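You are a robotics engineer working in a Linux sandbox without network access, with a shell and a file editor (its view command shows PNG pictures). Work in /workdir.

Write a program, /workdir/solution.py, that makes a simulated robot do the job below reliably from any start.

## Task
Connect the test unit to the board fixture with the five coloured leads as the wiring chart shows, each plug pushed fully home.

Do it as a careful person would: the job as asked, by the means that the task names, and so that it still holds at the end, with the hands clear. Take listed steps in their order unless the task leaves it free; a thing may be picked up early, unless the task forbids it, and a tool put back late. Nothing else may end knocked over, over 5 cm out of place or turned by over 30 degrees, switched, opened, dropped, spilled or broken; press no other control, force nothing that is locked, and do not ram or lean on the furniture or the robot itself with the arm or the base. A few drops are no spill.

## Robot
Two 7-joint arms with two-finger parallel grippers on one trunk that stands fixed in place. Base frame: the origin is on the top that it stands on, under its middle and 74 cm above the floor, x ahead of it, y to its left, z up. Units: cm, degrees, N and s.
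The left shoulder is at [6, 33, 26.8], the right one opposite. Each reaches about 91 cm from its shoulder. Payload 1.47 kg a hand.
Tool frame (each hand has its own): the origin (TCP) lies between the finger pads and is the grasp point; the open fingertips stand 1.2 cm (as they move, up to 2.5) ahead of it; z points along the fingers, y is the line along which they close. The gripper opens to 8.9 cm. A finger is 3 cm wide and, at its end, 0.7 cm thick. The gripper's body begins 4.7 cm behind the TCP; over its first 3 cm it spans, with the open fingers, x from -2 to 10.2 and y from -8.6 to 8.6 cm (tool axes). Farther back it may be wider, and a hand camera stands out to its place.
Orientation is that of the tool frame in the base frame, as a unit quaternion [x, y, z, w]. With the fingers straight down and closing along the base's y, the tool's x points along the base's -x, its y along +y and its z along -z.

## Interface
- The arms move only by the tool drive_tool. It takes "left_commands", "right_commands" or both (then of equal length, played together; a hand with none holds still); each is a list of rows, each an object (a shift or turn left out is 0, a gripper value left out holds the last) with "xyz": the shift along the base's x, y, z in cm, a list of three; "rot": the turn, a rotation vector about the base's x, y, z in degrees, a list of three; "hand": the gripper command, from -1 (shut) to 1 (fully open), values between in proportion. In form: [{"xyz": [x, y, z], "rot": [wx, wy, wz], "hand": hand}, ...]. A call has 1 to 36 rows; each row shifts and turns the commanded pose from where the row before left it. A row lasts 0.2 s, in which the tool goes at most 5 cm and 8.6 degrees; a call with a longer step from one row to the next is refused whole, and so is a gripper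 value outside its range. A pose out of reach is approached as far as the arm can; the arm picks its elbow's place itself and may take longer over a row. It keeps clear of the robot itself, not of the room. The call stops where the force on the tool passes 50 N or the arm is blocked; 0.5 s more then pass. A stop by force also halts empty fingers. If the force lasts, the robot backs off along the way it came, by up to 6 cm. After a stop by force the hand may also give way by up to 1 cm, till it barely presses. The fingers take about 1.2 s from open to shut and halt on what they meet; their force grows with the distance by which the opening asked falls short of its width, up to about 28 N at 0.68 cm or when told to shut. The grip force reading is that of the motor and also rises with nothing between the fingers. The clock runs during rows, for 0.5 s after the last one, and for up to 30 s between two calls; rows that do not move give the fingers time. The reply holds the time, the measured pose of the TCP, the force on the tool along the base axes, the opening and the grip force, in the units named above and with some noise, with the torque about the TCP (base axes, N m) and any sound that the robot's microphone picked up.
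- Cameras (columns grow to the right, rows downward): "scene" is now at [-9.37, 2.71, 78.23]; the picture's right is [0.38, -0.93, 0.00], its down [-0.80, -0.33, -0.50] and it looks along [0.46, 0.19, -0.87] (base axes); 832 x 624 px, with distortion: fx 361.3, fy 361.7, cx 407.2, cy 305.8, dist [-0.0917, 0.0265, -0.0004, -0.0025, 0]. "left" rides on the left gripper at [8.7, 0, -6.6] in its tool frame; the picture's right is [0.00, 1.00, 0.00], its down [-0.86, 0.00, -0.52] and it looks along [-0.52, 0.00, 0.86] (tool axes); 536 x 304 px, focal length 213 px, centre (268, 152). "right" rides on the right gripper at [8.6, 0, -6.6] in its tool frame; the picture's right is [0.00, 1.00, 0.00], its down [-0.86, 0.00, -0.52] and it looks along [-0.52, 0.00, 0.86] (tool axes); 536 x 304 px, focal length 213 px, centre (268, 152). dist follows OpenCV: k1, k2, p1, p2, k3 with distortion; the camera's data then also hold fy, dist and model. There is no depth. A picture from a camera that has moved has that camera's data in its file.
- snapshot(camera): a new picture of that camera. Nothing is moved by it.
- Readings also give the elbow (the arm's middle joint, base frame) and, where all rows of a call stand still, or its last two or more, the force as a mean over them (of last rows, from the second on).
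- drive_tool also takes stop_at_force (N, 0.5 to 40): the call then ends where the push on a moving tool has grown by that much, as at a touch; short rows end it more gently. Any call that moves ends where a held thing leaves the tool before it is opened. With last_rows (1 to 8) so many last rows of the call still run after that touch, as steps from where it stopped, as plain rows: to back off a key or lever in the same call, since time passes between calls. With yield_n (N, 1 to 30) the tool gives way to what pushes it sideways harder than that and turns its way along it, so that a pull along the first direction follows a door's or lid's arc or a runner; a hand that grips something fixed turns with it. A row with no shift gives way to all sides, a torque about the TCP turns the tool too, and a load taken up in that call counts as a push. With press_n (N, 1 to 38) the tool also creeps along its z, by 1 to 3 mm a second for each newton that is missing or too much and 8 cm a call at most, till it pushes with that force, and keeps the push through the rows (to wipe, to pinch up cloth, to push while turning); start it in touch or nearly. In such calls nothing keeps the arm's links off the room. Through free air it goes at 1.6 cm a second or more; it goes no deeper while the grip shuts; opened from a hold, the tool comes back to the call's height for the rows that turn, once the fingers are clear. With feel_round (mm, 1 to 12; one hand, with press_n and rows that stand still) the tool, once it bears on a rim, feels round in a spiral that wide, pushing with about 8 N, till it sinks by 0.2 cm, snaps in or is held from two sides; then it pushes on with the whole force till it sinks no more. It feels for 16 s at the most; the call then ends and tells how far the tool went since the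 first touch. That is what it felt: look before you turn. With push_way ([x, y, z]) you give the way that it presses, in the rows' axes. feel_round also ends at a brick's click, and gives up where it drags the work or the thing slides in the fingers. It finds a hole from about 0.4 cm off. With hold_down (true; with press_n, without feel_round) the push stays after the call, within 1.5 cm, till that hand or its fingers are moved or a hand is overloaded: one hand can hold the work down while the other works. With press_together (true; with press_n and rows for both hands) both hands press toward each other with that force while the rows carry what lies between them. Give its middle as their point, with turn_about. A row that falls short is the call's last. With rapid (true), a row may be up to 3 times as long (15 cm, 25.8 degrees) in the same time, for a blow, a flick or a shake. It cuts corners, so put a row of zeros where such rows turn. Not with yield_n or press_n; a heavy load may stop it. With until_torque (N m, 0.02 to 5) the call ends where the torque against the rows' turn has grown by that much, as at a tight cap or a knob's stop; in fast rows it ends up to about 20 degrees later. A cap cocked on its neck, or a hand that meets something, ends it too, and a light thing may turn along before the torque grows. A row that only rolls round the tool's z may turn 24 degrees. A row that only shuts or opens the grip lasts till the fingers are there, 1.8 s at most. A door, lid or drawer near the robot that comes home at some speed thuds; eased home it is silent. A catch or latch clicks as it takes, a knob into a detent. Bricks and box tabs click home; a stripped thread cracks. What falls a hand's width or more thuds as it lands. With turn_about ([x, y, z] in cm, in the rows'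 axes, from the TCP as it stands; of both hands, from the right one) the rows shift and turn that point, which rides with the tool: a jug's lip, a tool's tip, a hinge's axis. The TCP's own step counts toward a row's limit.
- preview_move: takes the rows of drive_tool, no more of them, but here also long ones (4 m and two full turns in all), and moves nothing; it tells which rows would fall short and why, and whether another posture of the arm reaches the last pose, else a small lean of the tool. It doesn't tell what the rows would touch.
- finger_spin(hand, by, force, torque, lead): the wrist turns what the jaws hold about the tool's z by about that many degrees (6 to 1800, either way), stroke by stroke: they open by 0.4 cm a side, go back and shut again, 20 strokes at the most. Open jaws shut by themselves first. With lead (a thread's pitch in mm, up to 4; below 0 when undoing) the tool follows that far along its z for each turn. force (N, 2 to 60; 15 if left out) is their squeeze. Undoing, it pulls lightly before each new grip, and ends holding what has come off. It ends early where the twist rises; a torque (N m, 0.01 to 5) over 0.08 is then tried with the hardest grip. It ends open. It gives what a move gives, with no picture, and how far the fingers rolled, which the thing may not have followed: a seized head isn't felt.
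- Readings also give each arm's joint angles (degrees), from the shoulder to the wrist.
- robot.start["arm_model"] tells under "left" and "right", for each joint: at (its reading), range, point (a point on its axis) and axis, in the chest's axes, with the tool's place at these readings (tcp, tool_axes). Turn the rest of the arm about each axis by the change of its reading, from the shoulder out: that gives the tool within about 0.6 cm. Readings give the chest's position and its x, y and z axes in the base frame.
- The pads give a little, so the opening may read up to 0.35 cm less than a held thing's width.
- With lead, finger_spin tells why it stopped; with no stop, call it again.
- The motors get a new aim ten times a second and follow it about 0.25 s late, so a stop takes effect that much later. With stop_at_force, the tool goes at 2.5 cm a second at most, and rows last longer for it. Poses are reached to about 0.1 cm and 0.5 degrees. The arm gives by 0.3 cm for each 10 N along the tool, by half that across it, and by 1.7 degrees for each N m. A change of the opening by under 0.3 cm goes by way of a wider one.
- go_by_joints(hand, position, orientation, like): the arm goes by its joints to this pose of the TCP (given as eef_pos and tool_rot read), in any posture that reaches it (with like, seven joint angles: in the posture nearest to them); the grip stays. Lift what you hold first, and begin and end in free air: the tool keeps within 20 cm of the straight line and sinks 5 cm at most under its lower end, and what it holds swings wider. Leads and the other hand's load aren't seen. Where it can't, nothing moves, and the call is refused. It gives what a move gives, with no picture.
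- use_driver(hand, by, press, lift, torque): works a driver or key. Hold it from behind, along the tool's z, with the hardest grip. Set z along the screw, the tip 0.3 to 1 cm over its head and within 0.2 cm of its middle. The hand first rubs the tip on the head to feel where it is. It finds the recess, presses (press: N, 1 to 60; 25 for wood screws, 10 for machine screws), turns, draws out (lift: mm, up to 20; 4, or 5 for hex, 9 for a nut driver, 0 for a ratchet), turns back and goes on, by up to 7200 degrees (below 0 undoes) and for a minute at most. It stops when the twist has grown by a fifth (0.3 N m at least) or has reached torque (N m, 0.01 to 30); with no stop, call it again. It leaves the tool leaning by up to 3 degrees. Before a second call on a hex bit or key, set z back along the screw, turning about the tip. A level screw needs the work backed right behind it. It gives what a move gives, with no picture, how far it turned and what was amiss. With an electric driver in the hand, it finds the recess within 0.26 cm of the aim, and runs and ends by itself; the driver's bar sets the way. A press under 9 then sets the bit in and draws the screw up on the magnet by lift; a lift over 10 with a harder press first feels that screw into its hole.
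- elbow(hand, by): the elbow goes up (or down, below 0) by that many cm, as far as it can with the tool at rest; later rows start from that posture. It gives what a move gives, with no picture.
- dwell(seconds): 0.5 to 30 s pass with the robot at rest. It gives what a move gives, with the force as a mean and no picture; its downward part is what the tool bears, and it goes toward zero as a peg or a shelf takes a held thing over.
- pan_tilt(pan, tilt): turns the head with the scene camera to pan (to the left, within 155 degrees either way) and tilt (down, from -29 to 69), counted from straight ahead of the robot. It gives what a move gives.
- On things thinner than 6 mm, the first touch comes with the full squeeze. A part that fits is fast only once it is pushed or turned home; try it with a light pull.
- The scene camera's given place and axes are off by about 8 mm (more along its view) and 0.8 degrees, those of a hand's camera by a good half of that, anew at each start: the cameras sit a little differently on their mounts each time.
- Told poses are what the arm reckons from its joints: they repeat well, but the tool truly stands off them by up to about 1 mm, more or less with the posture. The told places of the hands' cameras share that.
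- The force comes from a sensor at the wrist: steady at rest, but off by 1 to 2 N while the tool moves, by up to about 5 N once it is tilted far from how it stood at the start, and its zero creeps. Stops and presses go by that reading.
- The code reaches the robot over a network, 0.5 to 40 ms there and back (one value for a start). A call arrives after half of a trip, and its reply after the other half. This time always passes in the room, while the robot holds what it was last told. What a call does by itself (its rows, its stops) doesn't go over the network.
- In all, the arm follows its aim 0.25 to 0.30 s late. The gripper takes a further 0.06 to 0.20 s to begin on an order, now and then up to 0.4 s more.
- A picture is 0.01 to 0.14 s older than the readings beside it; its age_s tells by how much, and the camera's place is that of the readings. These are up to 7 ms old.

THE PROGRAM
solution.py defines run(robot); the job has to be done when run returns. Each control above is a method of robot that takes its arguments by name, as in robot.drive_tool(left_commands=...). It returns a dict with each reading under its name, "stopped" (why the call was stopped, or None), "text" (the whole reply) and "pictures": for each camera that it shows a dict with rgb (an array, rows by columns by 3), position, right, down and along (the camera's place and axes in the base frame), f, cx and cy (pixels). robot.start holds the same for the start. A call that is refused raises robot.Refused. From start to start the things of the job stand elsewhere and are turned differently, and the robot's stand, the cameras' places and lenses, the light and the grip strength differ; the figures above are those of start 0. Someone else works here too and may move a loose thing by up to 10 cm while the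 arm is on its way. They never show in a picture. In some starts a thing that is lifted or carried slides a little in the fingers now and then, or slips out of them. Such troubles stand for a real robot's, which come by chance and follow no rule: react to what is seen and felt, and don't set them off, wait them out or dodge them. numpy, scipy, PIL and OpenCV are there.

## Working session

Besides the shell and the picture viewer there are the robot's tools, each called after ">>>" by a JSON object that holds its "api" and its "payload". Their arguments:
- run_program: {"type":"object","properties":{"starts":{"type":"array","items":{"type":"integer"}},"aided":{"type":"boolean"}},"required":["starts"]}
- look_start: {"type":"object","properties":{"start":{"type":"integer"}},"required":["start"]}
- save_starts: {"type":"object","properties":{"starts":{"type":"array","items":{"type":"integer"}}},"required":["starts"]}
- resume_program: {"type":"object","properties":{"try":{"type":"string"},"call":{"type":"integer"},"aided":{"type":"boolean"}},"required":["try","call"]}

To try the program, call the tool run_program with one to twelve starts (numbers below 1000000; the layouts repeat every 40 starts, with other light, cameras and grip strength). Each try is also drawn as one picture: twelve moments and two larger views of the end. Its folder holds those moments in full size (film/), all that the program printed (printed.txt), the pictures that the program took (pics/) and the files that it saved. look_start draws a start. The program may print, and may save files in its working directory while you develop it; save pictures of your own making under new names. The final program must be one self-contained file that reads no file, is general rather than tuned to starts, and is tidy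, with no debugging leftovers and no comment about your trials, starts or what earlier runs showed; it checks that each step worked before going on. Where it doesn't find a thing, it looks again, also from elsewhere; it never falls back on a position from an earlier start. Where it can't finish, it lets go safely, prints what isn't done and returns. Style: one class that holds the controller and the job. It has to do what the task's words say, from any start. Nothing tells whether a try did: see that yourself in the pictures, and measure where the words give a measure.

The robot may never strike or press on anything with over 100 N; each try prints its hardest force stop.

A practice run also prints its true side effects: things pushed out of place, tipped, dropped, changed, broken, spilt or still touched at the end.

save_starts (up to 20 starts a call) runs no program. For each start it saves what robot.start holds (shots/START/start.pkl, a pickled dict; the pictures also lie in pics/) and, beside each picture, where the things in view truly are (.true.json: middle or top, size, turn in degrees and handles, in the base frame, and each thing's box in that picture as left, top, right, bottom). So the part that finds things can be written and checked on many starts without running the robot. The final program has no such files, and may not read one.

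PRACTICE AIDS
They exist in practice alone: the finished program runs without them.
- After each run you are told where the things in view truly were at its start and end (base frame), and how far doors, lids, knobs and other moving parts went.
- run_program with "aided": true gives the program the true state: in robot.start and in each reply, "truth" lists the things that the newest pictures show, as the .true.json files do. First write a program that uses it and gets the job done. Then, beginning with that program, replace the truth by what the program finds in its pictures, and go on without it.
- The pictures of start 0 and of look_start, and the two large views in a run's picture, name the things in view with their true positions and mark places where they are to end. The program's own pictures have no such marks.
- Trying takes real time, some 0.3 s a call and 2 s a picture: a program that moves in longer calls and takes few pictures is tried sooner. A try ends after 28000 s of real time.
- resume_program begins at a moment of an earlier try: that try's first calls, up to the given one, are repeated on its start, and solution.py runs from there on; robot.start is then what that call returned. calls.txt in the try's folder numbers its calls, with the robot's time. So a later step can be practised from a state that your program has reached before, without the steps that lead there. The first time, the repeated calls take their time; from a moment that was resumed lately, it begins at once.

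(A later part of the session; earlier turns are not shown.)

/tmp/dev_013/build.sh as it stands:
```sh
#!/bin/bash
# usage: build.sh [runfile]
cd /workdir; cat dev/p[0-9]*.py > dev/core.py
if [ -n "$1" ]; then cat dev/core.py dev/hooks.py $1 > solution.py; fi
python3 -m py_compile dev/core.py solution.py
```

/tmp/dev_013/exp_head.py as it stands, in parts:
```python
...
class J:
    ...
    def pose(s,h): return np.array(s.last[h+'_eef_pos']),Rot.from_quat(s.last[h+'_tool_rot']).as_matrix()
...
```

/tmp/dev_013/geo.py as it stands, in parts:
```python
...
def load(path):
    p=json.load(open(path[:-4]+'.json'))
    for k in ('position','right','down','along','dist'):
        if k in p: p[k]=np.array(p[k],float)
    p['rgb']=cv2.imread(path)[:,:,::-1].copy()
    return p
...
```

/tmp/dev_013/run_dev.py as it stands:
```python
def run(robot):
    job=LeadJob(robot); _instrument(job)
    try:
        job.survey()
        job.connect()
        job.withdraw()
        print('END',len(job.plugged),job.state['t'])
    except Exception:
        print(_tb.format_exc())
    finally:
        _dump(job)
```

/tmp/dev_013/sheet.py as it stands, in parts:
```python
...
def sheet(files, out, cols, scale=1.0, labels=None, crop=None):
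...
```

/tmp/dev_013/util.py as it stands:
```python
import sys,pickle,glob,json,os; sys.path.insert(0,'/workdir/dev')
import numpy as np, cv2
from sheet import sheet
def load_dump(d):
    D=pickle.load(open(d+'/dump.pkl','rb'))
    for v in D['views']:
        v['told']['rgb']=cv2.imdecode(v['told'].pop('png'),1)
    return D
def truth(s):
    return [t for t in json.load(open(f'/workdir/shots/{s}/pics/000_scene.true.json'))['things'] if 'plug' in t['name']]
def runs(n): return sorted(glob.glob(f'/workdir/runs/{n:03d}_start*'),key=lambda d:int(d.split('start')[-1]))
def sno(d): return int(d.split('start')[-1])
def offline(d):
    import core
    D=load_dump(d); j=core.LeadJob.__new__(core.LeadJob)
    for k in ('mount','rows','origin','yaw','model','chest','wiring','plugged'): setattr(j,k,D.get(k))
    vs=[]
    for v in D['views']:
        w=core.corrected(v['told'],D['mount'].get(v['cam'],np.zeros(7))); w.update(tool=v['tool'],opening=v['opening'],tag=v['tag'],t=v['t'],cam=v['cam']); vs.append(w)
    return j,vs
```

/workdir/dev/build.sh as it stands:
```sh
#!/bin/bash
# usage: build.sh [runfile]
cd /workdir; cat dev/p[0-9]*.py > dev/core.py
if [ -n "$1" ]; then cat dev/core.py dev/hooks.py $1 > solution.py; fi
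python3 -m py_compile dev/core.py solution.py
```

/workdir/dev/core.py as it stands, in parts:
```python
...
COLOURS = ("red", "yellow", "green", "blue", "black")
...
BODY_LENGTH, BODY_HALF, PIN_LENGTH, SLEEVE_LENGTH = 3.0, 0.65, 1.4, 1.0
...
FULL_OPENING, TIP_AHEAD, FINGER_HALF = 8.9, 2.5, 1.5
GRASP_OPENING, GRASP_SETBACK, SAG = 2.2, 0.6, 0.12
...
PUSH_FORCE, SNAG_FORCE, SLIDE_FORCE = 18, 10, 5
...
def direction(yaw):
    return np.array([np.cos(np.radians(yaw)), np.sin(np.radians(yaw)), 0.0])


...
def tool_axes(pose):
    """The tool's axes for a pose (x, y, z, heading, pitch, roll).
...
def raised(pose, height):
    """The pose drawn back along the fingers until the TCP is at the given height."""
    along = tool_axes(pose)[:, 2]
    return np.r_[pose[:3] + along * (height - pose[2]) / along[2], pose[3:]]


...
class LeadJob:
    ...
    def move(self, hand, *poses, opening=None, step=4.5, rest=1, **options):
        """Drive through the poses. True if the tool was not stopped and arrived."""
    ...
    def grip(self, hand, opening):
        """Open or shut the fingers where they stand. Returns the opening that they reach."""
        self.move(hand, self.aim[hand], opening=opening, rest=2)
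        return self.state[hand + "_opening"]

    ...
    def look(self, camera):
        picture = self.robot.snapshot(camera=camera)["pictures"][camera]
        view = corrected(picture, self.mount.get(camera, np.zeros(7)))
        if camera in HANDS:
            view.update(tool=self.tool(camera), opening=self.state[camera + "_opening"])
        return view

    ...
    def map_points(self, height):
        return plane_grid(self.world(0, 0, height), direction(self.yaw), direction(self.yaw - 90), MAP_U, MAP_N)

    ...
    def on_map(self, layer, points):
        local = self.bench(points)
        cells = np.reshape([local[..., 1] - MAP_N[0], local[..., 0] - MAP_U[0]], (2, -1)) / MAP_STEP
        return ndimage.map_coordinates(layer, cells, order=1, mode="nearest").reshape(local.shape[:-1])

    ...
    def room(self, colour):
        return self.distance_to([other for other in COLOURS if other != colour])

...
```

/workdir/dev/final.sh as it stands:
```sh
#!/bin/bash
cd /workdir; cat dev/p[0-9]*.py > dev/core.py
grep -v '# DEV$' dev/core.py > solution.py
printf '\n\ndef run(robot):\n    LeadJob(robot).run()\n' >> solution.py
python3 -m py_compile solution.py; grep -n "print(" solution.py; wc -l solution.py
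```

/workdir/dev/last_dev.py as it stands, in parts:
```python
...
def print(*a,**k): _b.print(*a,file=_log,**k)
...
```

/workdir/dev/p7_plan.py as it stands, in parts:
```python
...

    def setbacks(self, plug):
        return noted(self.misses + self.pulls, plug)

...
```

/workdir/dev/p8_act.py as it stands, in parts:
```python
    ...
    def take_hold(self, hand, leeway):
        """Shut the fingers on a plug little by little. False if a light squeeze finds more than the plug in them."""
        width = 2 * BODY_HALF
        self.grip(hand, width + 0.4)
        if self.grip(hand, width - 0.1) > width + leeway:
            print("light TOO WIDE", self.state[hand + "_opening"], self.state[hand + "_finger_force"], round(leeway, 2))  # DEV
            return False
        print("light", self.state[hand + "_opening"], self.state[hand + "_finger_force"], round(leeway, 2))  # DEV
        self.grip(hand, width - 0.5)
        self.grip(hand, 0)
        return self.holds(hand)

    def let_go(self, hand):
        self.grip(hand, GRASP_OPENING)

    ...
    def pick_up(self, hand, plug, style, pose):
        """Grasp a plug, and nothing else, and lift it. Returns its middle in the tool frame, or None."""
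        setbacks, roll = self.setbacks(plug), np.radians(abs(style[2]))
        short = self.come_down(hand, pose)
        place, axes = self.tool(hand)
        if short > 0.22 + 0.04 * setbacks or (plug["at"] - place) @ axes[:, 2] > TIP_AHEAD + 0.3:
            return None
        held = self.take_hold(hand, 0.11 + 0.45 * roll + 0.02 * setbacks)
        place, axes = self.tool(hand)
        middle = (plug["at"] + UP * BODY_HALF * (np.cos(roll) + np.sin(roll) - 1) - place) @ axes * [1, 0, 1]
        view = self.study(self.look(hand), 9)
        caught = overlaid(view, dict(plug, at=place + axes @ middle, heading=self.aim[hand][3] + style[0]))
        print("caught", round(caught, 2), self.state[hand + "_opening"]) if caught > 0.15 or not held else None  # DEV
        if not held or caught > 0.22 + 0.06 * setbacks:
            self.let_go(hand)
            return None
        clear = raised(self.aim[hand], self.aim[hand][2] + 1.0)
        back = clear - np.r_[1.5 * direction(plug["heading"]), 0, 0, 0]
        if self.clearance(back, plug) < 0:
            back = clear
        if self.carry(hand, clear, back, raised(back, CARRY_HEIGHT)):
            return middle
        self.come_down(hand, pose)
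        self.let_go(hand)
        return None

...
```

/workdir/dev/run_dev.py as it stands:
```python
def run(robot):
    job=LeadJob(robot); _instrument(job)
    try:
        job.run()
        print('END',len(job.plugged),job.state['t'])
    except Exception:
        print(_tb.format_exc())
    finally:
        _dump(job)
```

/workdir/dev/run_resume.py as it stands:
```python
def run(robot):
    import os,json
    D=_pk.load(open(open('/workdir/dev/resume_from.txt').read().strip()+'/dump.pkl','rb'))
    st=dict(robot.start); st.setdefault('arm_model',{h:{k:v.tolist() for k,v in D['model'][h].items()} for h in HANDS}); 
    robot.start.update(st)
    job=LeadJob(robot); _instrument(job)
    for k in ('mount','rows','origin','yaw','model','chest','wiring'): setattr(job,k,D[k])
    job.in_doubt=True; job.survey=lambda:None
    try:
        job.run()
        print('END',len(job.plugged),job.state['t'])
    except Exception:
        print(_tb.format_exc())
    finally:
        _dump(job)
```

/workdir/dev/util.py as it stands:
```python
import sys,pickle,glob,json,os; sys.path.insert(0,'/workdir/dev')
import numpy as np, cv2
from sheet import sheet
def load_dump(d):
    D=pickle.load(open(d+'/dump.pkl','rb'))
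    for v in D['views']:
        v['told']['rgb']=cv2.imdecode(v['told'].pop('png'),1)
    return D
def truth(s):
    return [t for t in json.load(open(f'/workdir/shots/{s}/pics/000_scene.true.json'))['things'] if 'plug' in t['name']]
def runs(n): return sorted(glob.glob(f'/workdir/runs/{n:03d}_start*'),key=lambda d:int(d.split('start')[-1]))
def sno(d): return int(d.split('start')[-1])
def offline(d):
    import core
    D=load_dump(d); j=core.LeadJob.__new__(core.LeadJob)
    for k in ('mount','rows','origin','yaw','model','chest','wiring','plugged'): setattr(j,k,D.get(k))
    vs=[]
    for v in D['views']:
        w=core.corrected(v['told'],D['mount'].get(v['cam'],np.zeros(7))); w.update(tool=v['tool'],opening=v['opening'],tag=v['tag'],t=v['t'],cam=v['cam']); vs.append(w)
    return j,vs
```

View /workdir/runs/052_start664/film.png

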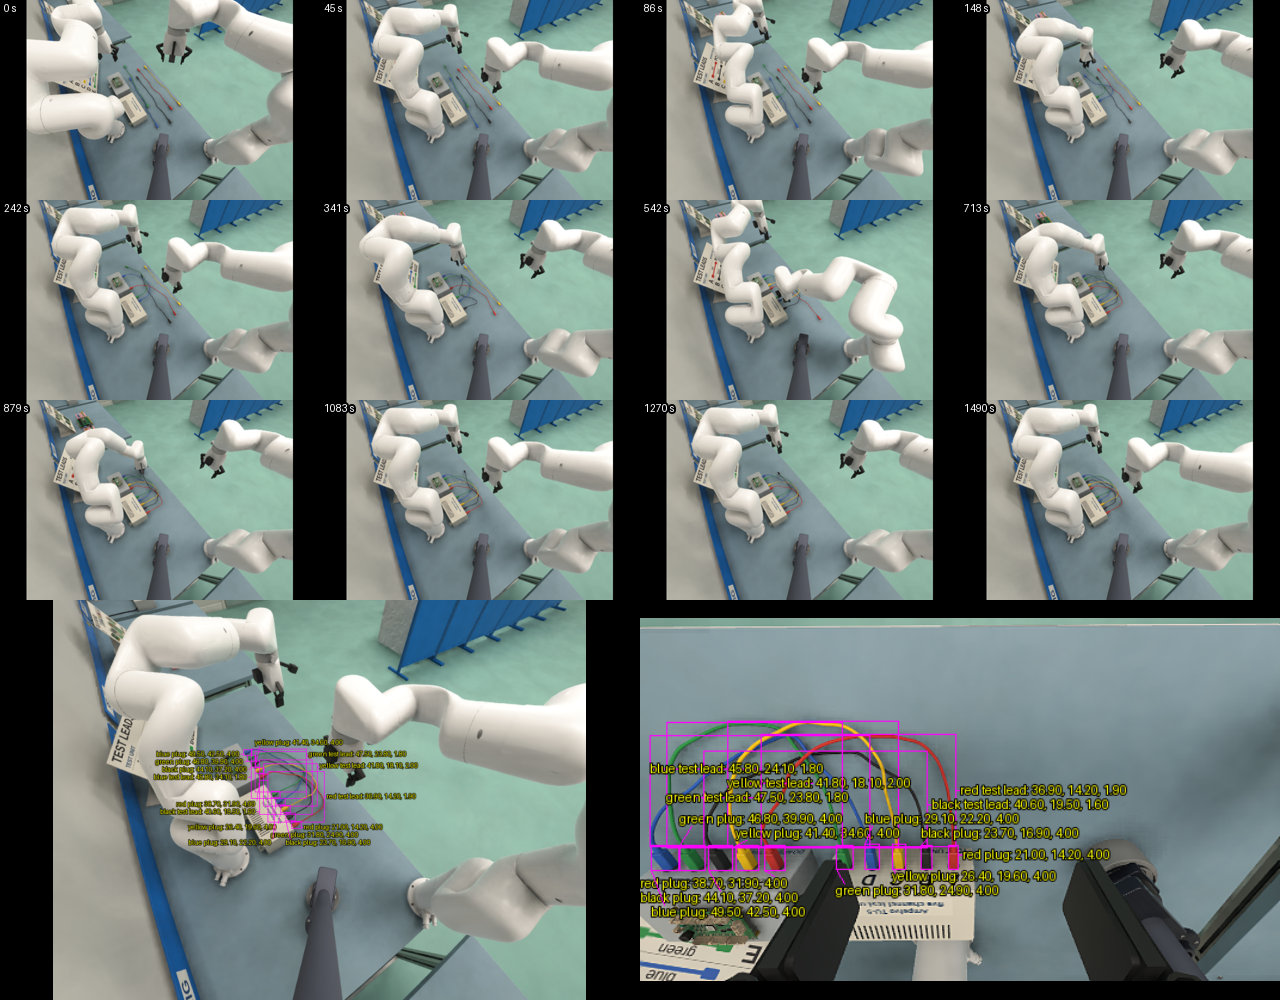

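```bash
cd /workdir && python3 - <<'E'
import glob,json,os,sys
sys.path.insert(0,'dev')
import numpy as np, cv2
from sheet import sheet
d='runs/052_start664'
fs=sorted(glob.glob(d+'/pics/*.json'))
print(len(fs), list(json.load(open(fs[20])).keys()))
rows=[]
for f in fs:
    j=json.load(open(f)); 
    p=j.get('position')
    rows.append((os.path.basename(f)[:-5],p))
low=[(n,p) for n,p in rows if p and p[2]<22 and int(n[:3])>40]
print(len(low)); print(' '.join(f"{n[:5]}:{p[2]:.0f}" for n,p in low))
E
grep -c . runs/052_start664/calls.txt; cat dev/sheet.py
```

```text
161 ['position', 'right', 'down', 'along', 'f', 'cx', 'cy', 'age_s']
68
046_r:18 054_r:9 076_r:18 085_r:9 106_l:18 114_l:9 140_l:19 147_l:10 172_l:19 180_l:9 198_r:19 206_r:9 223_l:19 233_l:19 250_l:19 260_l:19 275_l:18 282_l:10 301_l:18 306_l:10 317_r:18 324_r:10 342_r:19 350_r:10 367_l:19 374_l:10 417_l:19 424_l:9 467_l:19 475_l:9 516_l:19 524_l:9 540_l:19 545_l:9 556_l:19 561_l:9 571_l:19 576_l:9 587_l:19 592_l:9 602_l:19 607_l:9 618_l:19 623_l:9 633_l:19 638_l:9 649_l:19 654_l:9 664_l:19 669_l:9 680_l:19 685_l:9 695_l:19 700_l:9 710_l:19 715_l:9 726_l:19 740_l:19 755_l:19 762_l:9 778_l:19 793_l:19 800_l:9 816_l:19 831_l:19 838_l:9 858_r:22 862_l:22
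801
import sys, cv2, numpy as np
def sheet(files, out, cols, scale=1.0, labels=None, crop=None):
    ims=[]
    for i,f in enumerate(files):
        im=cv2.imread(f) if isinstance(f,str) else f.copy()
        if crop: im=im[crop[1]:crop[3],crop[0]:crop[2]]
        im=cv2.resize(im,None,fx=scale,fy=scale,interpolation=cv2.INTER_AREA if scale<1 else cv2.INTER_CUBIC)
        if labels: cv2.putText(im,str(labels[i]),(3,16),0,0.55,(0,0,255),2)
        ims.append(im)
    h=max(i.shape[0] for i in ims); w=max(i.shape[1] for i in ims)
    rows=(len(ims)+cols-1)//cols
    S=np.zeros((rows*h,cols*w,3),np.uint8)
    for i,im in enumerate(ims):
        S[(i//cols)*h:(i//cols)*h+im.shape[0],(i%cols)*w:(i%cols)*w+im.shape[1]]=im
    cv2.imwrite(out,S)
```

```bash
cd /workdir && python3 - <<'E'
import sys; sys.path.insert(0,'dev')
from sheet import sheet
ns=['516','524','540','545','571','576','710','715','726','740','755','762','778','793','800','831']
sheet([f'runs/052_start664/pics/{n}_left.png' for n in ns],'view/a.png',4,0.66,ns)
E
```

```text
(no output)
```

View /workdir/view/a.png

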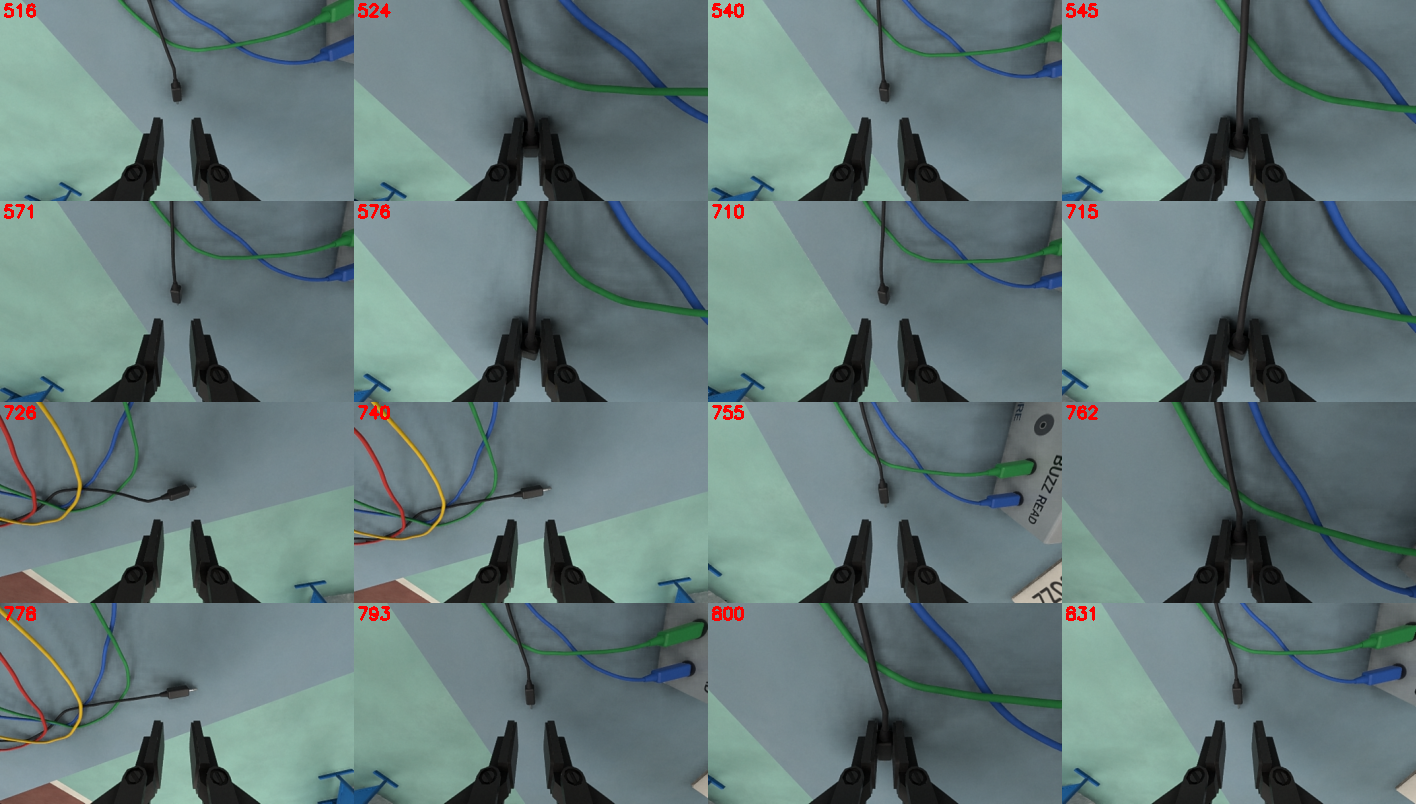

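```bash
cd /workdir && python3 - <<'E'
import sys; sys.path.insert(0,'dev')
from sheet import sheet
ns=['172','180','223','233','250','260','275','282','301','306','367','374','417','424','467','475']
sheet([f'runs/052_start664/pics/{n}_left.png' for n in ns],'view/a.png',4,0.66,ns)
E
awk 'NR>=340 && NR<=490 {printf "%s:%s%s ", $1,$2,substr($4,1,1)}' runs/052_start664/calls.txt; ls runs/052_start664/pics/*.png | sed 's/.*\///; s/.png//' | awk -F_ '$1>=360 && $1<=545' | tr '\n' ' '
```

```text
340:651.0d 341:652.2d 342:653.4d 343:654.6d 344:655.8d 345:657.0d 346:658.1d 347:659.3d 348:660.5d 349:661.7d 350:662.9d 351:664.1d 352:665.3d 353:667.7d 354:670.3d 355:671.5d 356:671.5p 357:677.2d 358:678.4d 359:681.2d 360:682.6d 361:684.0d 362:687.5d 363:690.4d 364:690.4s 365:690.5s 366:694.6d 367:694.6p 368:699.0d 369:699.0s 370:700.9d 371:703.5d 372:704.9d 373:706.3d 374:707.9d 375:709.2d 376:709.3s 377:713.1d 378:713.1p 379:719.3d 380:721.1d 381:730.9d 382:732.1d 383:733.3d 384:734.5d 385:735.7d 386:736.9d 387:738.0d 388:739.2d 389:740.4d 390:741.6d 391:742.8d 392:744.0d 393:745.2d 394:746.4d 395:747.5d 396:748.7d 397:749.9d 398:751.1d 399:752.3d 400:753.5d 401:756.0d 402:758.8d 403:760.0d 404:760.1p 405:765.3d 406:766.7d 407:769.5d 408:771.1d 409:772.5d 410:776.1d 411:778.9d 412:778.9s 413:779.0s 414:782.4d 415:782.4p 416:786.6d 417:786.6s 418:788.5d 419:791.2d 420:792.6d 421:794.8d 422:796.1d 423:797.5d 424:797.6s 425:801.4d 426:801.4p 427:807.4d 428:809.1d 429:813.8d 430:815.0d 431:816.1d 432:817.3d 433:818.5d 434:819.7d 435:820.9d 436:822.1d 437:823.3d 438:824.5d 439:825.6d 440:826.8d 441:828.0d 442:829.2d 443:830.4d 444:831.6d 445:832.8d 446:833.9d 447:835.1d 448:837.7d 449:840.5d 450:841.7d 451:841.7p 452:847.1d 453:848.5d 454:851.1d 455:852.7d 456:854.1d 457:857.7d 458:859.7d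 459:859.7s 460:859.8s 461:864.2d 462:864.2p 463:868.4d 464:868.4s 465:870.2d 466:873.0d 467:874.4d 468:876.0d 469:877.4d 470:879.0d 471:879.0s 472:882.7d 473:883.9d 474:884.0p 475:885.6d 476:887.0d 477:889.8d 478:891.4d 479:892.9d 480:896.5d 481:898.5d 482:898.5s 483:898.6s 484:904.6d 485:904.6p 486:908.6d 487:908.7s 488:910.6d 489:913.3d 490:915.3d 362_right 363_left 367_left 374_left 412_right 413_left 417_left 424_left 462_right 463_left 467_left 475_left 511_right 512_left 516_left 524_left 535_right 536_left 540_left 545_left 
```

View /workdir/view/a.png

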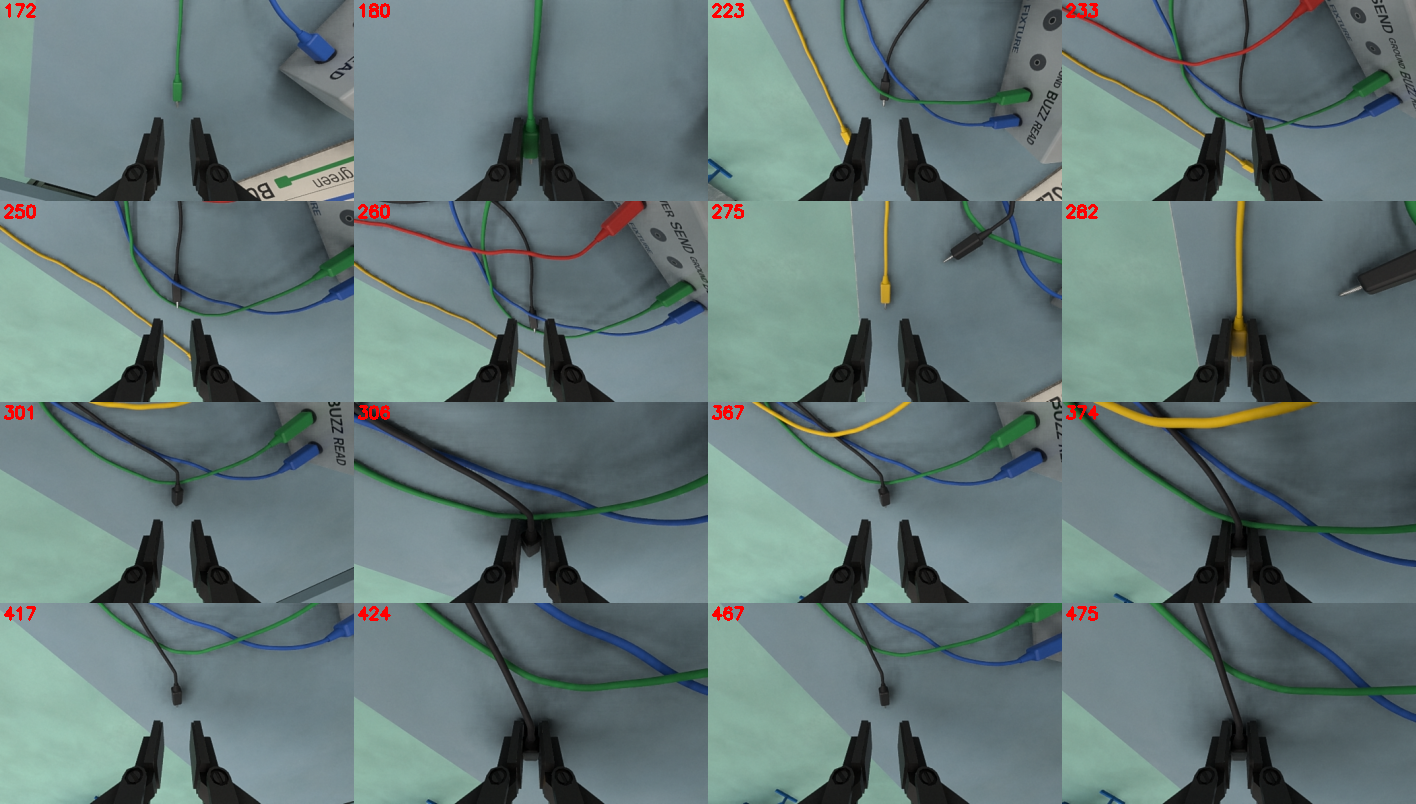

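```bash
cd /workdir && python3 - <<'E'
p='dev/p8_act.py'; s=open(p).read()
def sub(old,new):
    global s
    assert s.count(old)==1,old
    s=s.replace(old,new)
sub('''    def let_go(self, hand):
''','''    def flatten(self, hand, pose):
        """Take a plug lightly by its top and slide the fingers down it, so that one with its tail in the air lies level."""
        self.move(hand, raised(pose, pose[2] + 0.8), step=0.5)
        self.grip(hand, 2 * BODY_HALF + 0.4)
        self.grip(hand, 2 * BODY_HALF - 0.1)
        self.look(hand)  # DEV
        self.move(hand, pose, step=0.15, stop_at_force=SNAG_FORCE)
        print("flattened", round(self.aim[hand][2] - pose[2], 2), self.state[hand + "_opening"])  # DEV
        self.look(hand)  # DEV

    def let_go(self, hand):
''')
sub('''        width = 2 * BODY_HALF
        self.grip(hand, width + 0.4)
        if self.grip''','''        width = 2 * BODY_HALF
        if self.state[hand + "_opening"] > width + 0.7:
            self.grip(hand, width + 0.4)
        if self.grip''')
sub('''        held = self.take_hold(hand, 0.11 + 0.45 * roll + 0.02 * setbacks)
''','''        crowded = self.on_map(self.room(plug["colour"]), plug["at"]) < 2.5
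        if not crowded and self.faults[plug["colour"], plug["box"]]:
            self.flatten(hand, pose)
        held = self.take_hold(hand, 0.11 + 0.45 * roll + 0.04 * setbacks if crowded else BODY_HALF)
''')
open(p,'w').write(s)
E
awk 'NR>=700 && NR<=800 {printf "%s:%s%s ", $1,$2,substr($4,1,1)}' runs/052_start664/calls.txt; echo
cd dev && cat > t29.py <<'E'
from util import *
G=pickle.load(open('grasps.pkl','rb'))
from scipy import ndimage
import collections
R=collections.defaultdict(list)
for g in G:
    if g['run'].endswith('535') and g['t']>230: continue
    d=ndimage.distance_transform_edt(cv2.GaussianBlur(g['cov']/255.,(0,0),1.2)<0.35)[30,50]*0.1
    R[g['col']].append(d)
for c,v in R.items(): print(c,len(v),'crowded share',np.mean(np.array(v)<2.5).round(2))
E
python3 t29.py
```

```text
700:1292.4d 701:1293.8d 702:1293.8s 703:1297.7d 704:1298.9d 705:1299.0p 706:1301.7d 707:1303.1d 708:1305.9d 709:1307.4d 710:1308.8d 711:1312.4d 712:1315.2d 713:1315.2s 714:1315.3s 715:1320.1d 716:1320.2p 717:1325.2d 718:1325.2s 719:1327.2d 720:1328.7d 721:1330.7d 722:1336.9d 723:1338.1d 724:1339.4d 725:1344.0d 726:1346.0d 727:1346.0s 728:1346.1s 729:1350.8d 730:1350.8p 731:1354.8d 732:1354.8s 733:1356.7d 734:1359.3d 735:1360.7d 736:1362.1d 737:1363.7d 738:1365.3d 739:1365.3s 740:1369.1d 741:1370.3d 742:1370.4p 743:1372.6d 744:1374.0d 745:1376.5d 746:1377.9d 747:1379.3d 748:1382.9d 749:1385.7d 750:1385.7s 751:1385.8s 752:1390.3d 753:1390.3p 754:1395.3d 755:1395.4s 756:1397.5d 757:1399.1d 758:1401.1d 759:1407.3d 760:1408.5d 761:1409.7d 762:1414.2d 763:1417.0d 764:1417.1s 765:1417.2s 766:1421.8d 767:1421.8p 768:1425.6d 769:1425.6s 770:1427.5d 771:1430.3d 772:1431.7d 773:1433.1d 774:1434.5d 775:1435.9d 776:1435.9s 777:1439.8d 778:1439.8p 779:1445.8d 780:1447.5d 781:1463.0d 782:1464.2d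 783:1465.4d 784:1466.6d 785:1467.8d 786:1468.9d 787:1470.1d 788:1471.3d 789:1473.3d 790:1474.9d 791:1476.1d 792:1477.7d 793:1480.5d 794:1482.4d 795:1482.5s 796:1483.8d 797:1485.4d 798:1487.4d 799:1487.4s 800:1488.8d 
black 227 crowded share 0.37
blue 227 crowded share 0.36
green 225 crowded share 0.48
red 229 crowded share 0.9
yellow 215 crowded share 0.88
```

```bash
cd /workdir/dev && cat > t29.py <<'E'
from util import *
G=[g for g in pickle.load(open('grasps.pkl','rb')) if not (g['run'].endswith('535') and g['t']>230)]
import collections
a,c=np.meshgrid(np.arange(-5,4,0.1),np.arange(-3,3.01,0.1))
r=np.hypot(a+0.6,c); ring=(r>2.4)&(r<2.95)
for g in G: g['ring']=((g['cov']>128)&ring).sum()*0.01
for col in ('red','yellow','green','blue','black'):
    v=np.array([g['ring'] for g in G if g['col']==col]); print(col,np.histogram(v,[0,0.005,0.05,0.1,0.15,0.2,0.3,9])[0])
print([(g['run'],round(g['ring'],2)) for g in G if g['res'] in('STOP','wide') or g['run'] in('034_start434','031_start400') and g['res']!='ok'])
S=[g for g in G if 0.04<g['ring']<0.2][::3][:18]
sheet([cv2.resize(g['img'][:,:,::-1],None,fx=1.8,fy=1.8) for g in S],'/workdir/view/a.png',6,1.0,[f"{g['ring']:.2f}" for g in S])
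E
python3 t29.py
```

```text
red [74 75 16  1  2  7 54]
yellow [94 44 12  2  3  2 58]
green [98 43  1  0  2  3 78]
blue [156   7   1   0   1   8  54]
black [127   2   2   0   0   3  93]
[('021_start126', np.float64(0.38)), ('027_start215', np.float64(0.22)), ('031_start400', np.float64(0.89)), ('034_start434', np.float64(0.89)), ('041_start514', np.float64(0.88)), ('042_start535', np.float64(0.89))]
```

View /workdir/view/a.png

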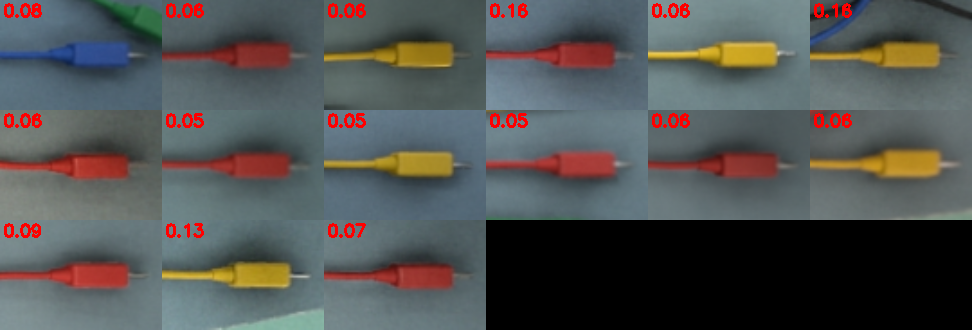

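```bash
cd /workdir && python3 - <<'E'
p='dev/p8_act.py'; s=open(p).read()
def sub(old,new):
    global s
    assert s.count(old)==1,old
    s=s.replace(old,new)
sub('''    def flatten(self, hand, pose):
        """Take a plug lightly by its top and slide the fingers down it, so that one with its tail in the air lies level."""
        self.move(hand, raised(pose, pose[2] + 0.8), step=0.5)
''','''    def flatten(self, hand, plug, pose):
        """Take a plug lightly by its top and slide the fingers down it, to level one that has its tail in the air."""
        depth = (plug["at"] - pose[:3]) @ tool_axes(pose)[:, 2]
        self.move(hand, raised(pose, pose[2] + TIP_AHEAD + 0.25 - depth), step=0.5)
''')
sub('''        crowded = self.on_map(self.room(plug["colour"]), plug["at"]) < 2.5
        if not crowded and self.faults[plug["colour"], plug["box"]]:
            self.flatten(hand, pose)
        held = self.take_hold(hand, 0.11 + 0.45 * roll + 0.04 * setbacks if crowded else BODY_HALF)
''','''        if self.faults[plug["colour"], plug["box"]] and not roll:
            self.flatten(hand, plug, pose)
        held = self.take_hold(hand, 0.11 + 0.45 * roll + 0.04 * setbacks if self.crowded(plug) else BODY_HALF)
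''')
open(p,'w').write(s)
p='dev/p7_plan.py'; s=open(p).read()
sub('''    def setbacks(self, plug):
''','''    def crowded(self, plug):
        """Whether another lead crosses a ring round the place where the fingers take a plug."""
        others = np.delete(self.layers, COLOURS.index(plug["colour"]), axis=0).max(axis=0)
        centre = plug["at"] - GRASP_SETBACK * direction(plug["heading"])
        radius = np.linalg.norm(self.map_points(BODY_HALF) - centre, axis=2)
        return np.mean(others[(radius > 2.4) & (radius < 2.95)] > 0.5) > 0.014

    def setbacks(self, plug):
''')
open(p,'w').write(s)
E
grep -n "faults" dev/p*.py; dev/build.sh dev/run_dev.py
```

```text
dev/p5_class.py:23:        self.faults = collections.Counter()
dev/p7_plan.py:47:        return HANDS[(plug["box"] + self.faults[plug["colour"], plug["box"]] // 3) % 2]
dev/p7_plan.py:107:        return cost + 6 * self.setbacks(plug) + 3 * self.faults[plug["colour"], plug["box"]] + 15 * plug["hidden"]
dev/p8_act.py:95:        if self.faults[plug["colour"], plug["box"]] and not roll:
dev/p8_act.py:234:        self.faults[plug["colour"], plug["box"]] += not seated
```

>>> {"api": "run_program", "payload": {"starts": [664,704]}}

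```text
start 664: the program ran to its end; ended at 528 s after 272 calls; force stops 0; side effects: none; picture: runs/053_start664/film.png
truly, at the start (base frame, cm): yellow test lead middle [50.7, 10.0, 0.3]; yellow plug middle [34.2, -7.7, 0.7], turned 90.0 degrees; yellow plug middle [67.2, 27.8, 0.7], turned 31.0 degrees; red test lead middle [46.0, 15.6, 0.3]; red plug middle [29.4, -2.0, 0.7], turned 42.0 degrees; red plug middle [62.6, 33.2, 0.7], turned 7.0 degrees; green test lead middle [46.0, 31.5, 0.3]; green plug middle [27.7, 15.6, 0.7], turned -57.0 degrees; green plug middle [64.4, 47.2, 0.7], turned -89.0 degrees; black test lead middle [36.1, 14.3, 0.3]; black plug middle [18.8, -2.7, 0.7], turned 26.0 degrees; black plug middle [53.3, 31.3, 0.7], turned 50.0 degrees; blue test lead middle [32.4, 21.5, 0.3]; blue plug middle [14.1, 5.6, 0.7], turned 19.0 degrees; blue plug middle [50.9, 37.1, 0.7], turned 36.0 degrees; wiring chart middle [41.2, 74.9, 13.3], turned 25.0 degrees
truly, at the end (base frame, cm): yellow test lead middle [42.2, 18.5, 1.9]; yellow plug middle [26.4, 19.6, 4.0], turned -64.0 degrees; yellow plug middle [41.4, 34.6, 4.0], turned 90.0 degrees; red test lead middle [37.9, 15.0, 1.8]; red plug middle [21.0, 14.2, 4.0], turned -16.0 degrees; red plug middle [38.8, 31.8, 4.0], turned -176.0 degrees; green test lead middle [47.9, 25.0, 1.8]; green plug middle [31.8, 24.9, 4.0], turned -138.0 degrees; green plug middle [46.8, 39.9, 4.0], turned -169.0 degrees; black test lead middle [41.5, 19.6, 2.0]; black plug middle [23.7, 16.9, 4.0], turned 8.0 degrees; black plug middle [44.1, 37.3, 4.0], turned -130.0 degrees; blue test lead middle [46.6, 24.7, 1.7]; blue plug middle [29.1, 22.3, 4.0], turned -164.0 degrees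; blue plug middle [49.5, 42.6, 4.0], turned -133.0 degrees

start 704: the program ran to its end; ended at 552 s after 302 calls; force stops 0; side effects: none; picture: runs/053_start704/film.png
truly, at the start (base frame, cm): yellow test lead middle [50.7, 10.0, 0.3]; yellow plug middle [34.2, -7.7, 0.7], turned 90.0 degrees; yellow plug middle [67.2, 27.8, 0.7], turned 31.0 degrees; red test lead middle [46.0, 15.6, 0.3]; red plug middle [29.4, -2.0, 0.7], turned 42.0 degrees; red plug middle [62.6, 33.2, 0.7], turned 7.0 degrees; green test lead middle [46.0, 31.5, 0.3]; green plug middle [27.7, 15.6, 0.7], turned -57.0 degrees; green plug middle [64.4, 47.2, 0.7], turned -89.0 degrees; black test lead middle [36.1, 14.3, 0.3]; black plug middle [18.8, -2.7, 0.7], turned 26.0 degrees; black plug middle [53.3, 31.3, 0.7], turned 50.0 degrees; blue test lead middle [32.4, 21.5, 0.3]; blue plug middle [14.1, 5.6, 0.7], turned 19.0 degrees; blue plug middle [50.9, 37.1, 0.7], turned 36.0 degrees; wiring chart middle [41.2, 74.9, 13.3], turned 25.0 degrees
truly, at the end (base frame, cm): yellow test lead middle [42.2, 18.5, 1.9]; yellow plug middle [26.4, 19.6, 4.0], turned -95.0 degrees; yellow plug middle [41.4, 34.5, 4.0], turned 72.0 degrees; red test lead middle [38.0, 15.1, 1.9]; red plug middle [21.0, 14.2, 4.0], turned -108.0 degrees; red plug middle [38.7, 31.8, 4.0], turned 31.0 degrees; green test lead middle [47.8, 24.2, 1.8]; green plug middle [31.8, 25.0, 4.0], turned -138.0 degrees; green plug middle [46.8, 39.9, 4.0], turned -179.0 degrees; black test lead middle [41.5, 19.5, 2.0]; black plug middle [23.7, 16.9, 4.0], turned -133.0 degrees; black plug middle [44.1, 37.2, 4.0], turned 116.0 degrees; blue test lead middle [46.5, 24.7, 1.7];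 blue plug middle [29.1, 22.3, 4.0], turned -136.0 degrees; blue plug middle [49.5, 42.6, 4.0], turned -138.0 degrees
```

```bash
cd /workdir && python3 dev/sl.py 053 | cut -c1-200; cat dev/resume_from.txt; echo /workdir/runs/053_start664 > dev/resume_from.txt; sed -i 's/    job.in_doubt=True; job.survey=lambda:None/    job.in_doubt=True; job.survey=lambda:None; job.faults["black",1]=1/' dev/run_resume.py; dev/build.sh dev/run_resume.py
```

```text
== 664 
END 10 527.5
(10 plain)
== 704 
271 H green1 [32.6 9.6] L  NO[-0. 0.08 0.12] rocked True -3.0
409 H yellow1 [22. 24.4] L  NO[0.02 0.04 0.14] rocked True -3.3
END 10 551.5
(8 plain)
/workdir/runs/021_start129
```

>>> {"api": "resume_program", "payload": {"try": "runs/052_start664", "call": 411}}

```text
start 664: the program ran to its end; ended at 859 s after 53 calls; force stops 0; side effects: none; picture: runs/054_start664/film.png
truly, at the start (base frame, cm): yellow test lead middle [50.7, 10.0, 0.3]; yellow plug middle [34.2, -7.7, 0.7], turned 90.0 degrees; yellow plug middle [67.2, 27.8, 0.7], turned 31.0 degrees; red test lead middle [46.0, 15.6, 0.3]; red plug middle [29.4, -2.0, 0.7], turned 42.0 degrees; red plug middle [62.6, 33.2, 0.7], turned 7.0 degrees; green test lead middle [46.0, 31.5, 0.3]; green plug middle [27.7, 15.6, 0.7], turned -57.0 degrees; green plug middle [64.4, 47.2, 0.7], turned -89.0 degrees; black test lead middle [36.1, 14.3, 0.3]; black plug middle [18.8, -2.7, 0.7], turned 26.0 degrees; black plug middle [53.3, 31.3, 0.7], turned 50.0 degrees; blue test lead middle [32.4, 21.5, 0.3]; blue plug middle [14.1, 5.6, 0.7], turned 19.0 degrees; blue plug middle [50.9, 37.1, 0.7], turned 36.0 degrees; wiring chart middle [41.2, 74.9, 13.3], turned 25.0 degrees
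truly, at the end (base frame, cm): yellow test lead middle [41.9, 18.2, 2.0]; yellow plug middle [26.4, 19.6, 4.0], turned 122.0 degrees; yellow plug middle [41.4, 34.6, 4.0], turned -67.0 degrees; red test lead middle [36.9, 14.2, 2.0]; red plug middle [21.0, 14.2, 4.0], turned 55.0 degrees; red plug middle [38.7, 31.9, 4.0], turned 39.0 degrees; green test lead middle [47.4, 23.7, 1.8]; green plug middle [31.8, 24.9, 4.0], turned -138.0 degrees; green plug middle [46.8, 39.9, 4.0], turned 27.0 degrees; black test lead middle [40.4, 19.6, 1.5]; black plug middle [23.7, 16.9, 4.0], turned 126.0 degrees; black plug middle [44.1, 37.2, 4.1], turned 90.0 degrees; blue test lead middle [45.8, 24.1, 1.8]; blue plug middle [29.1, 22.2, 4.0], turned -142.0 degrees; blue plug middle [49.5, 42.5, 4.0], turned -133.0 degrees
```

```bash
cd /workdir && python3 dev/sl.py 054 664 | cut -c1-240; cp dev/final_v4.py solution.py
```

```text
== 664 
793 H black1 [17.9 18.4] L  cu0.78/0.0 !left the tool@809 flattened 0.19 1.27 NO[0.01 0.3 0.73] rocked True 13.4
END 10 859.2
```

```bash
cd /workdir && dev/final.sh >/dev/null && cp solution.py dev/final_v5.py && dev/build.sh dev/run_dev.py
```

```text
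(no output)
```

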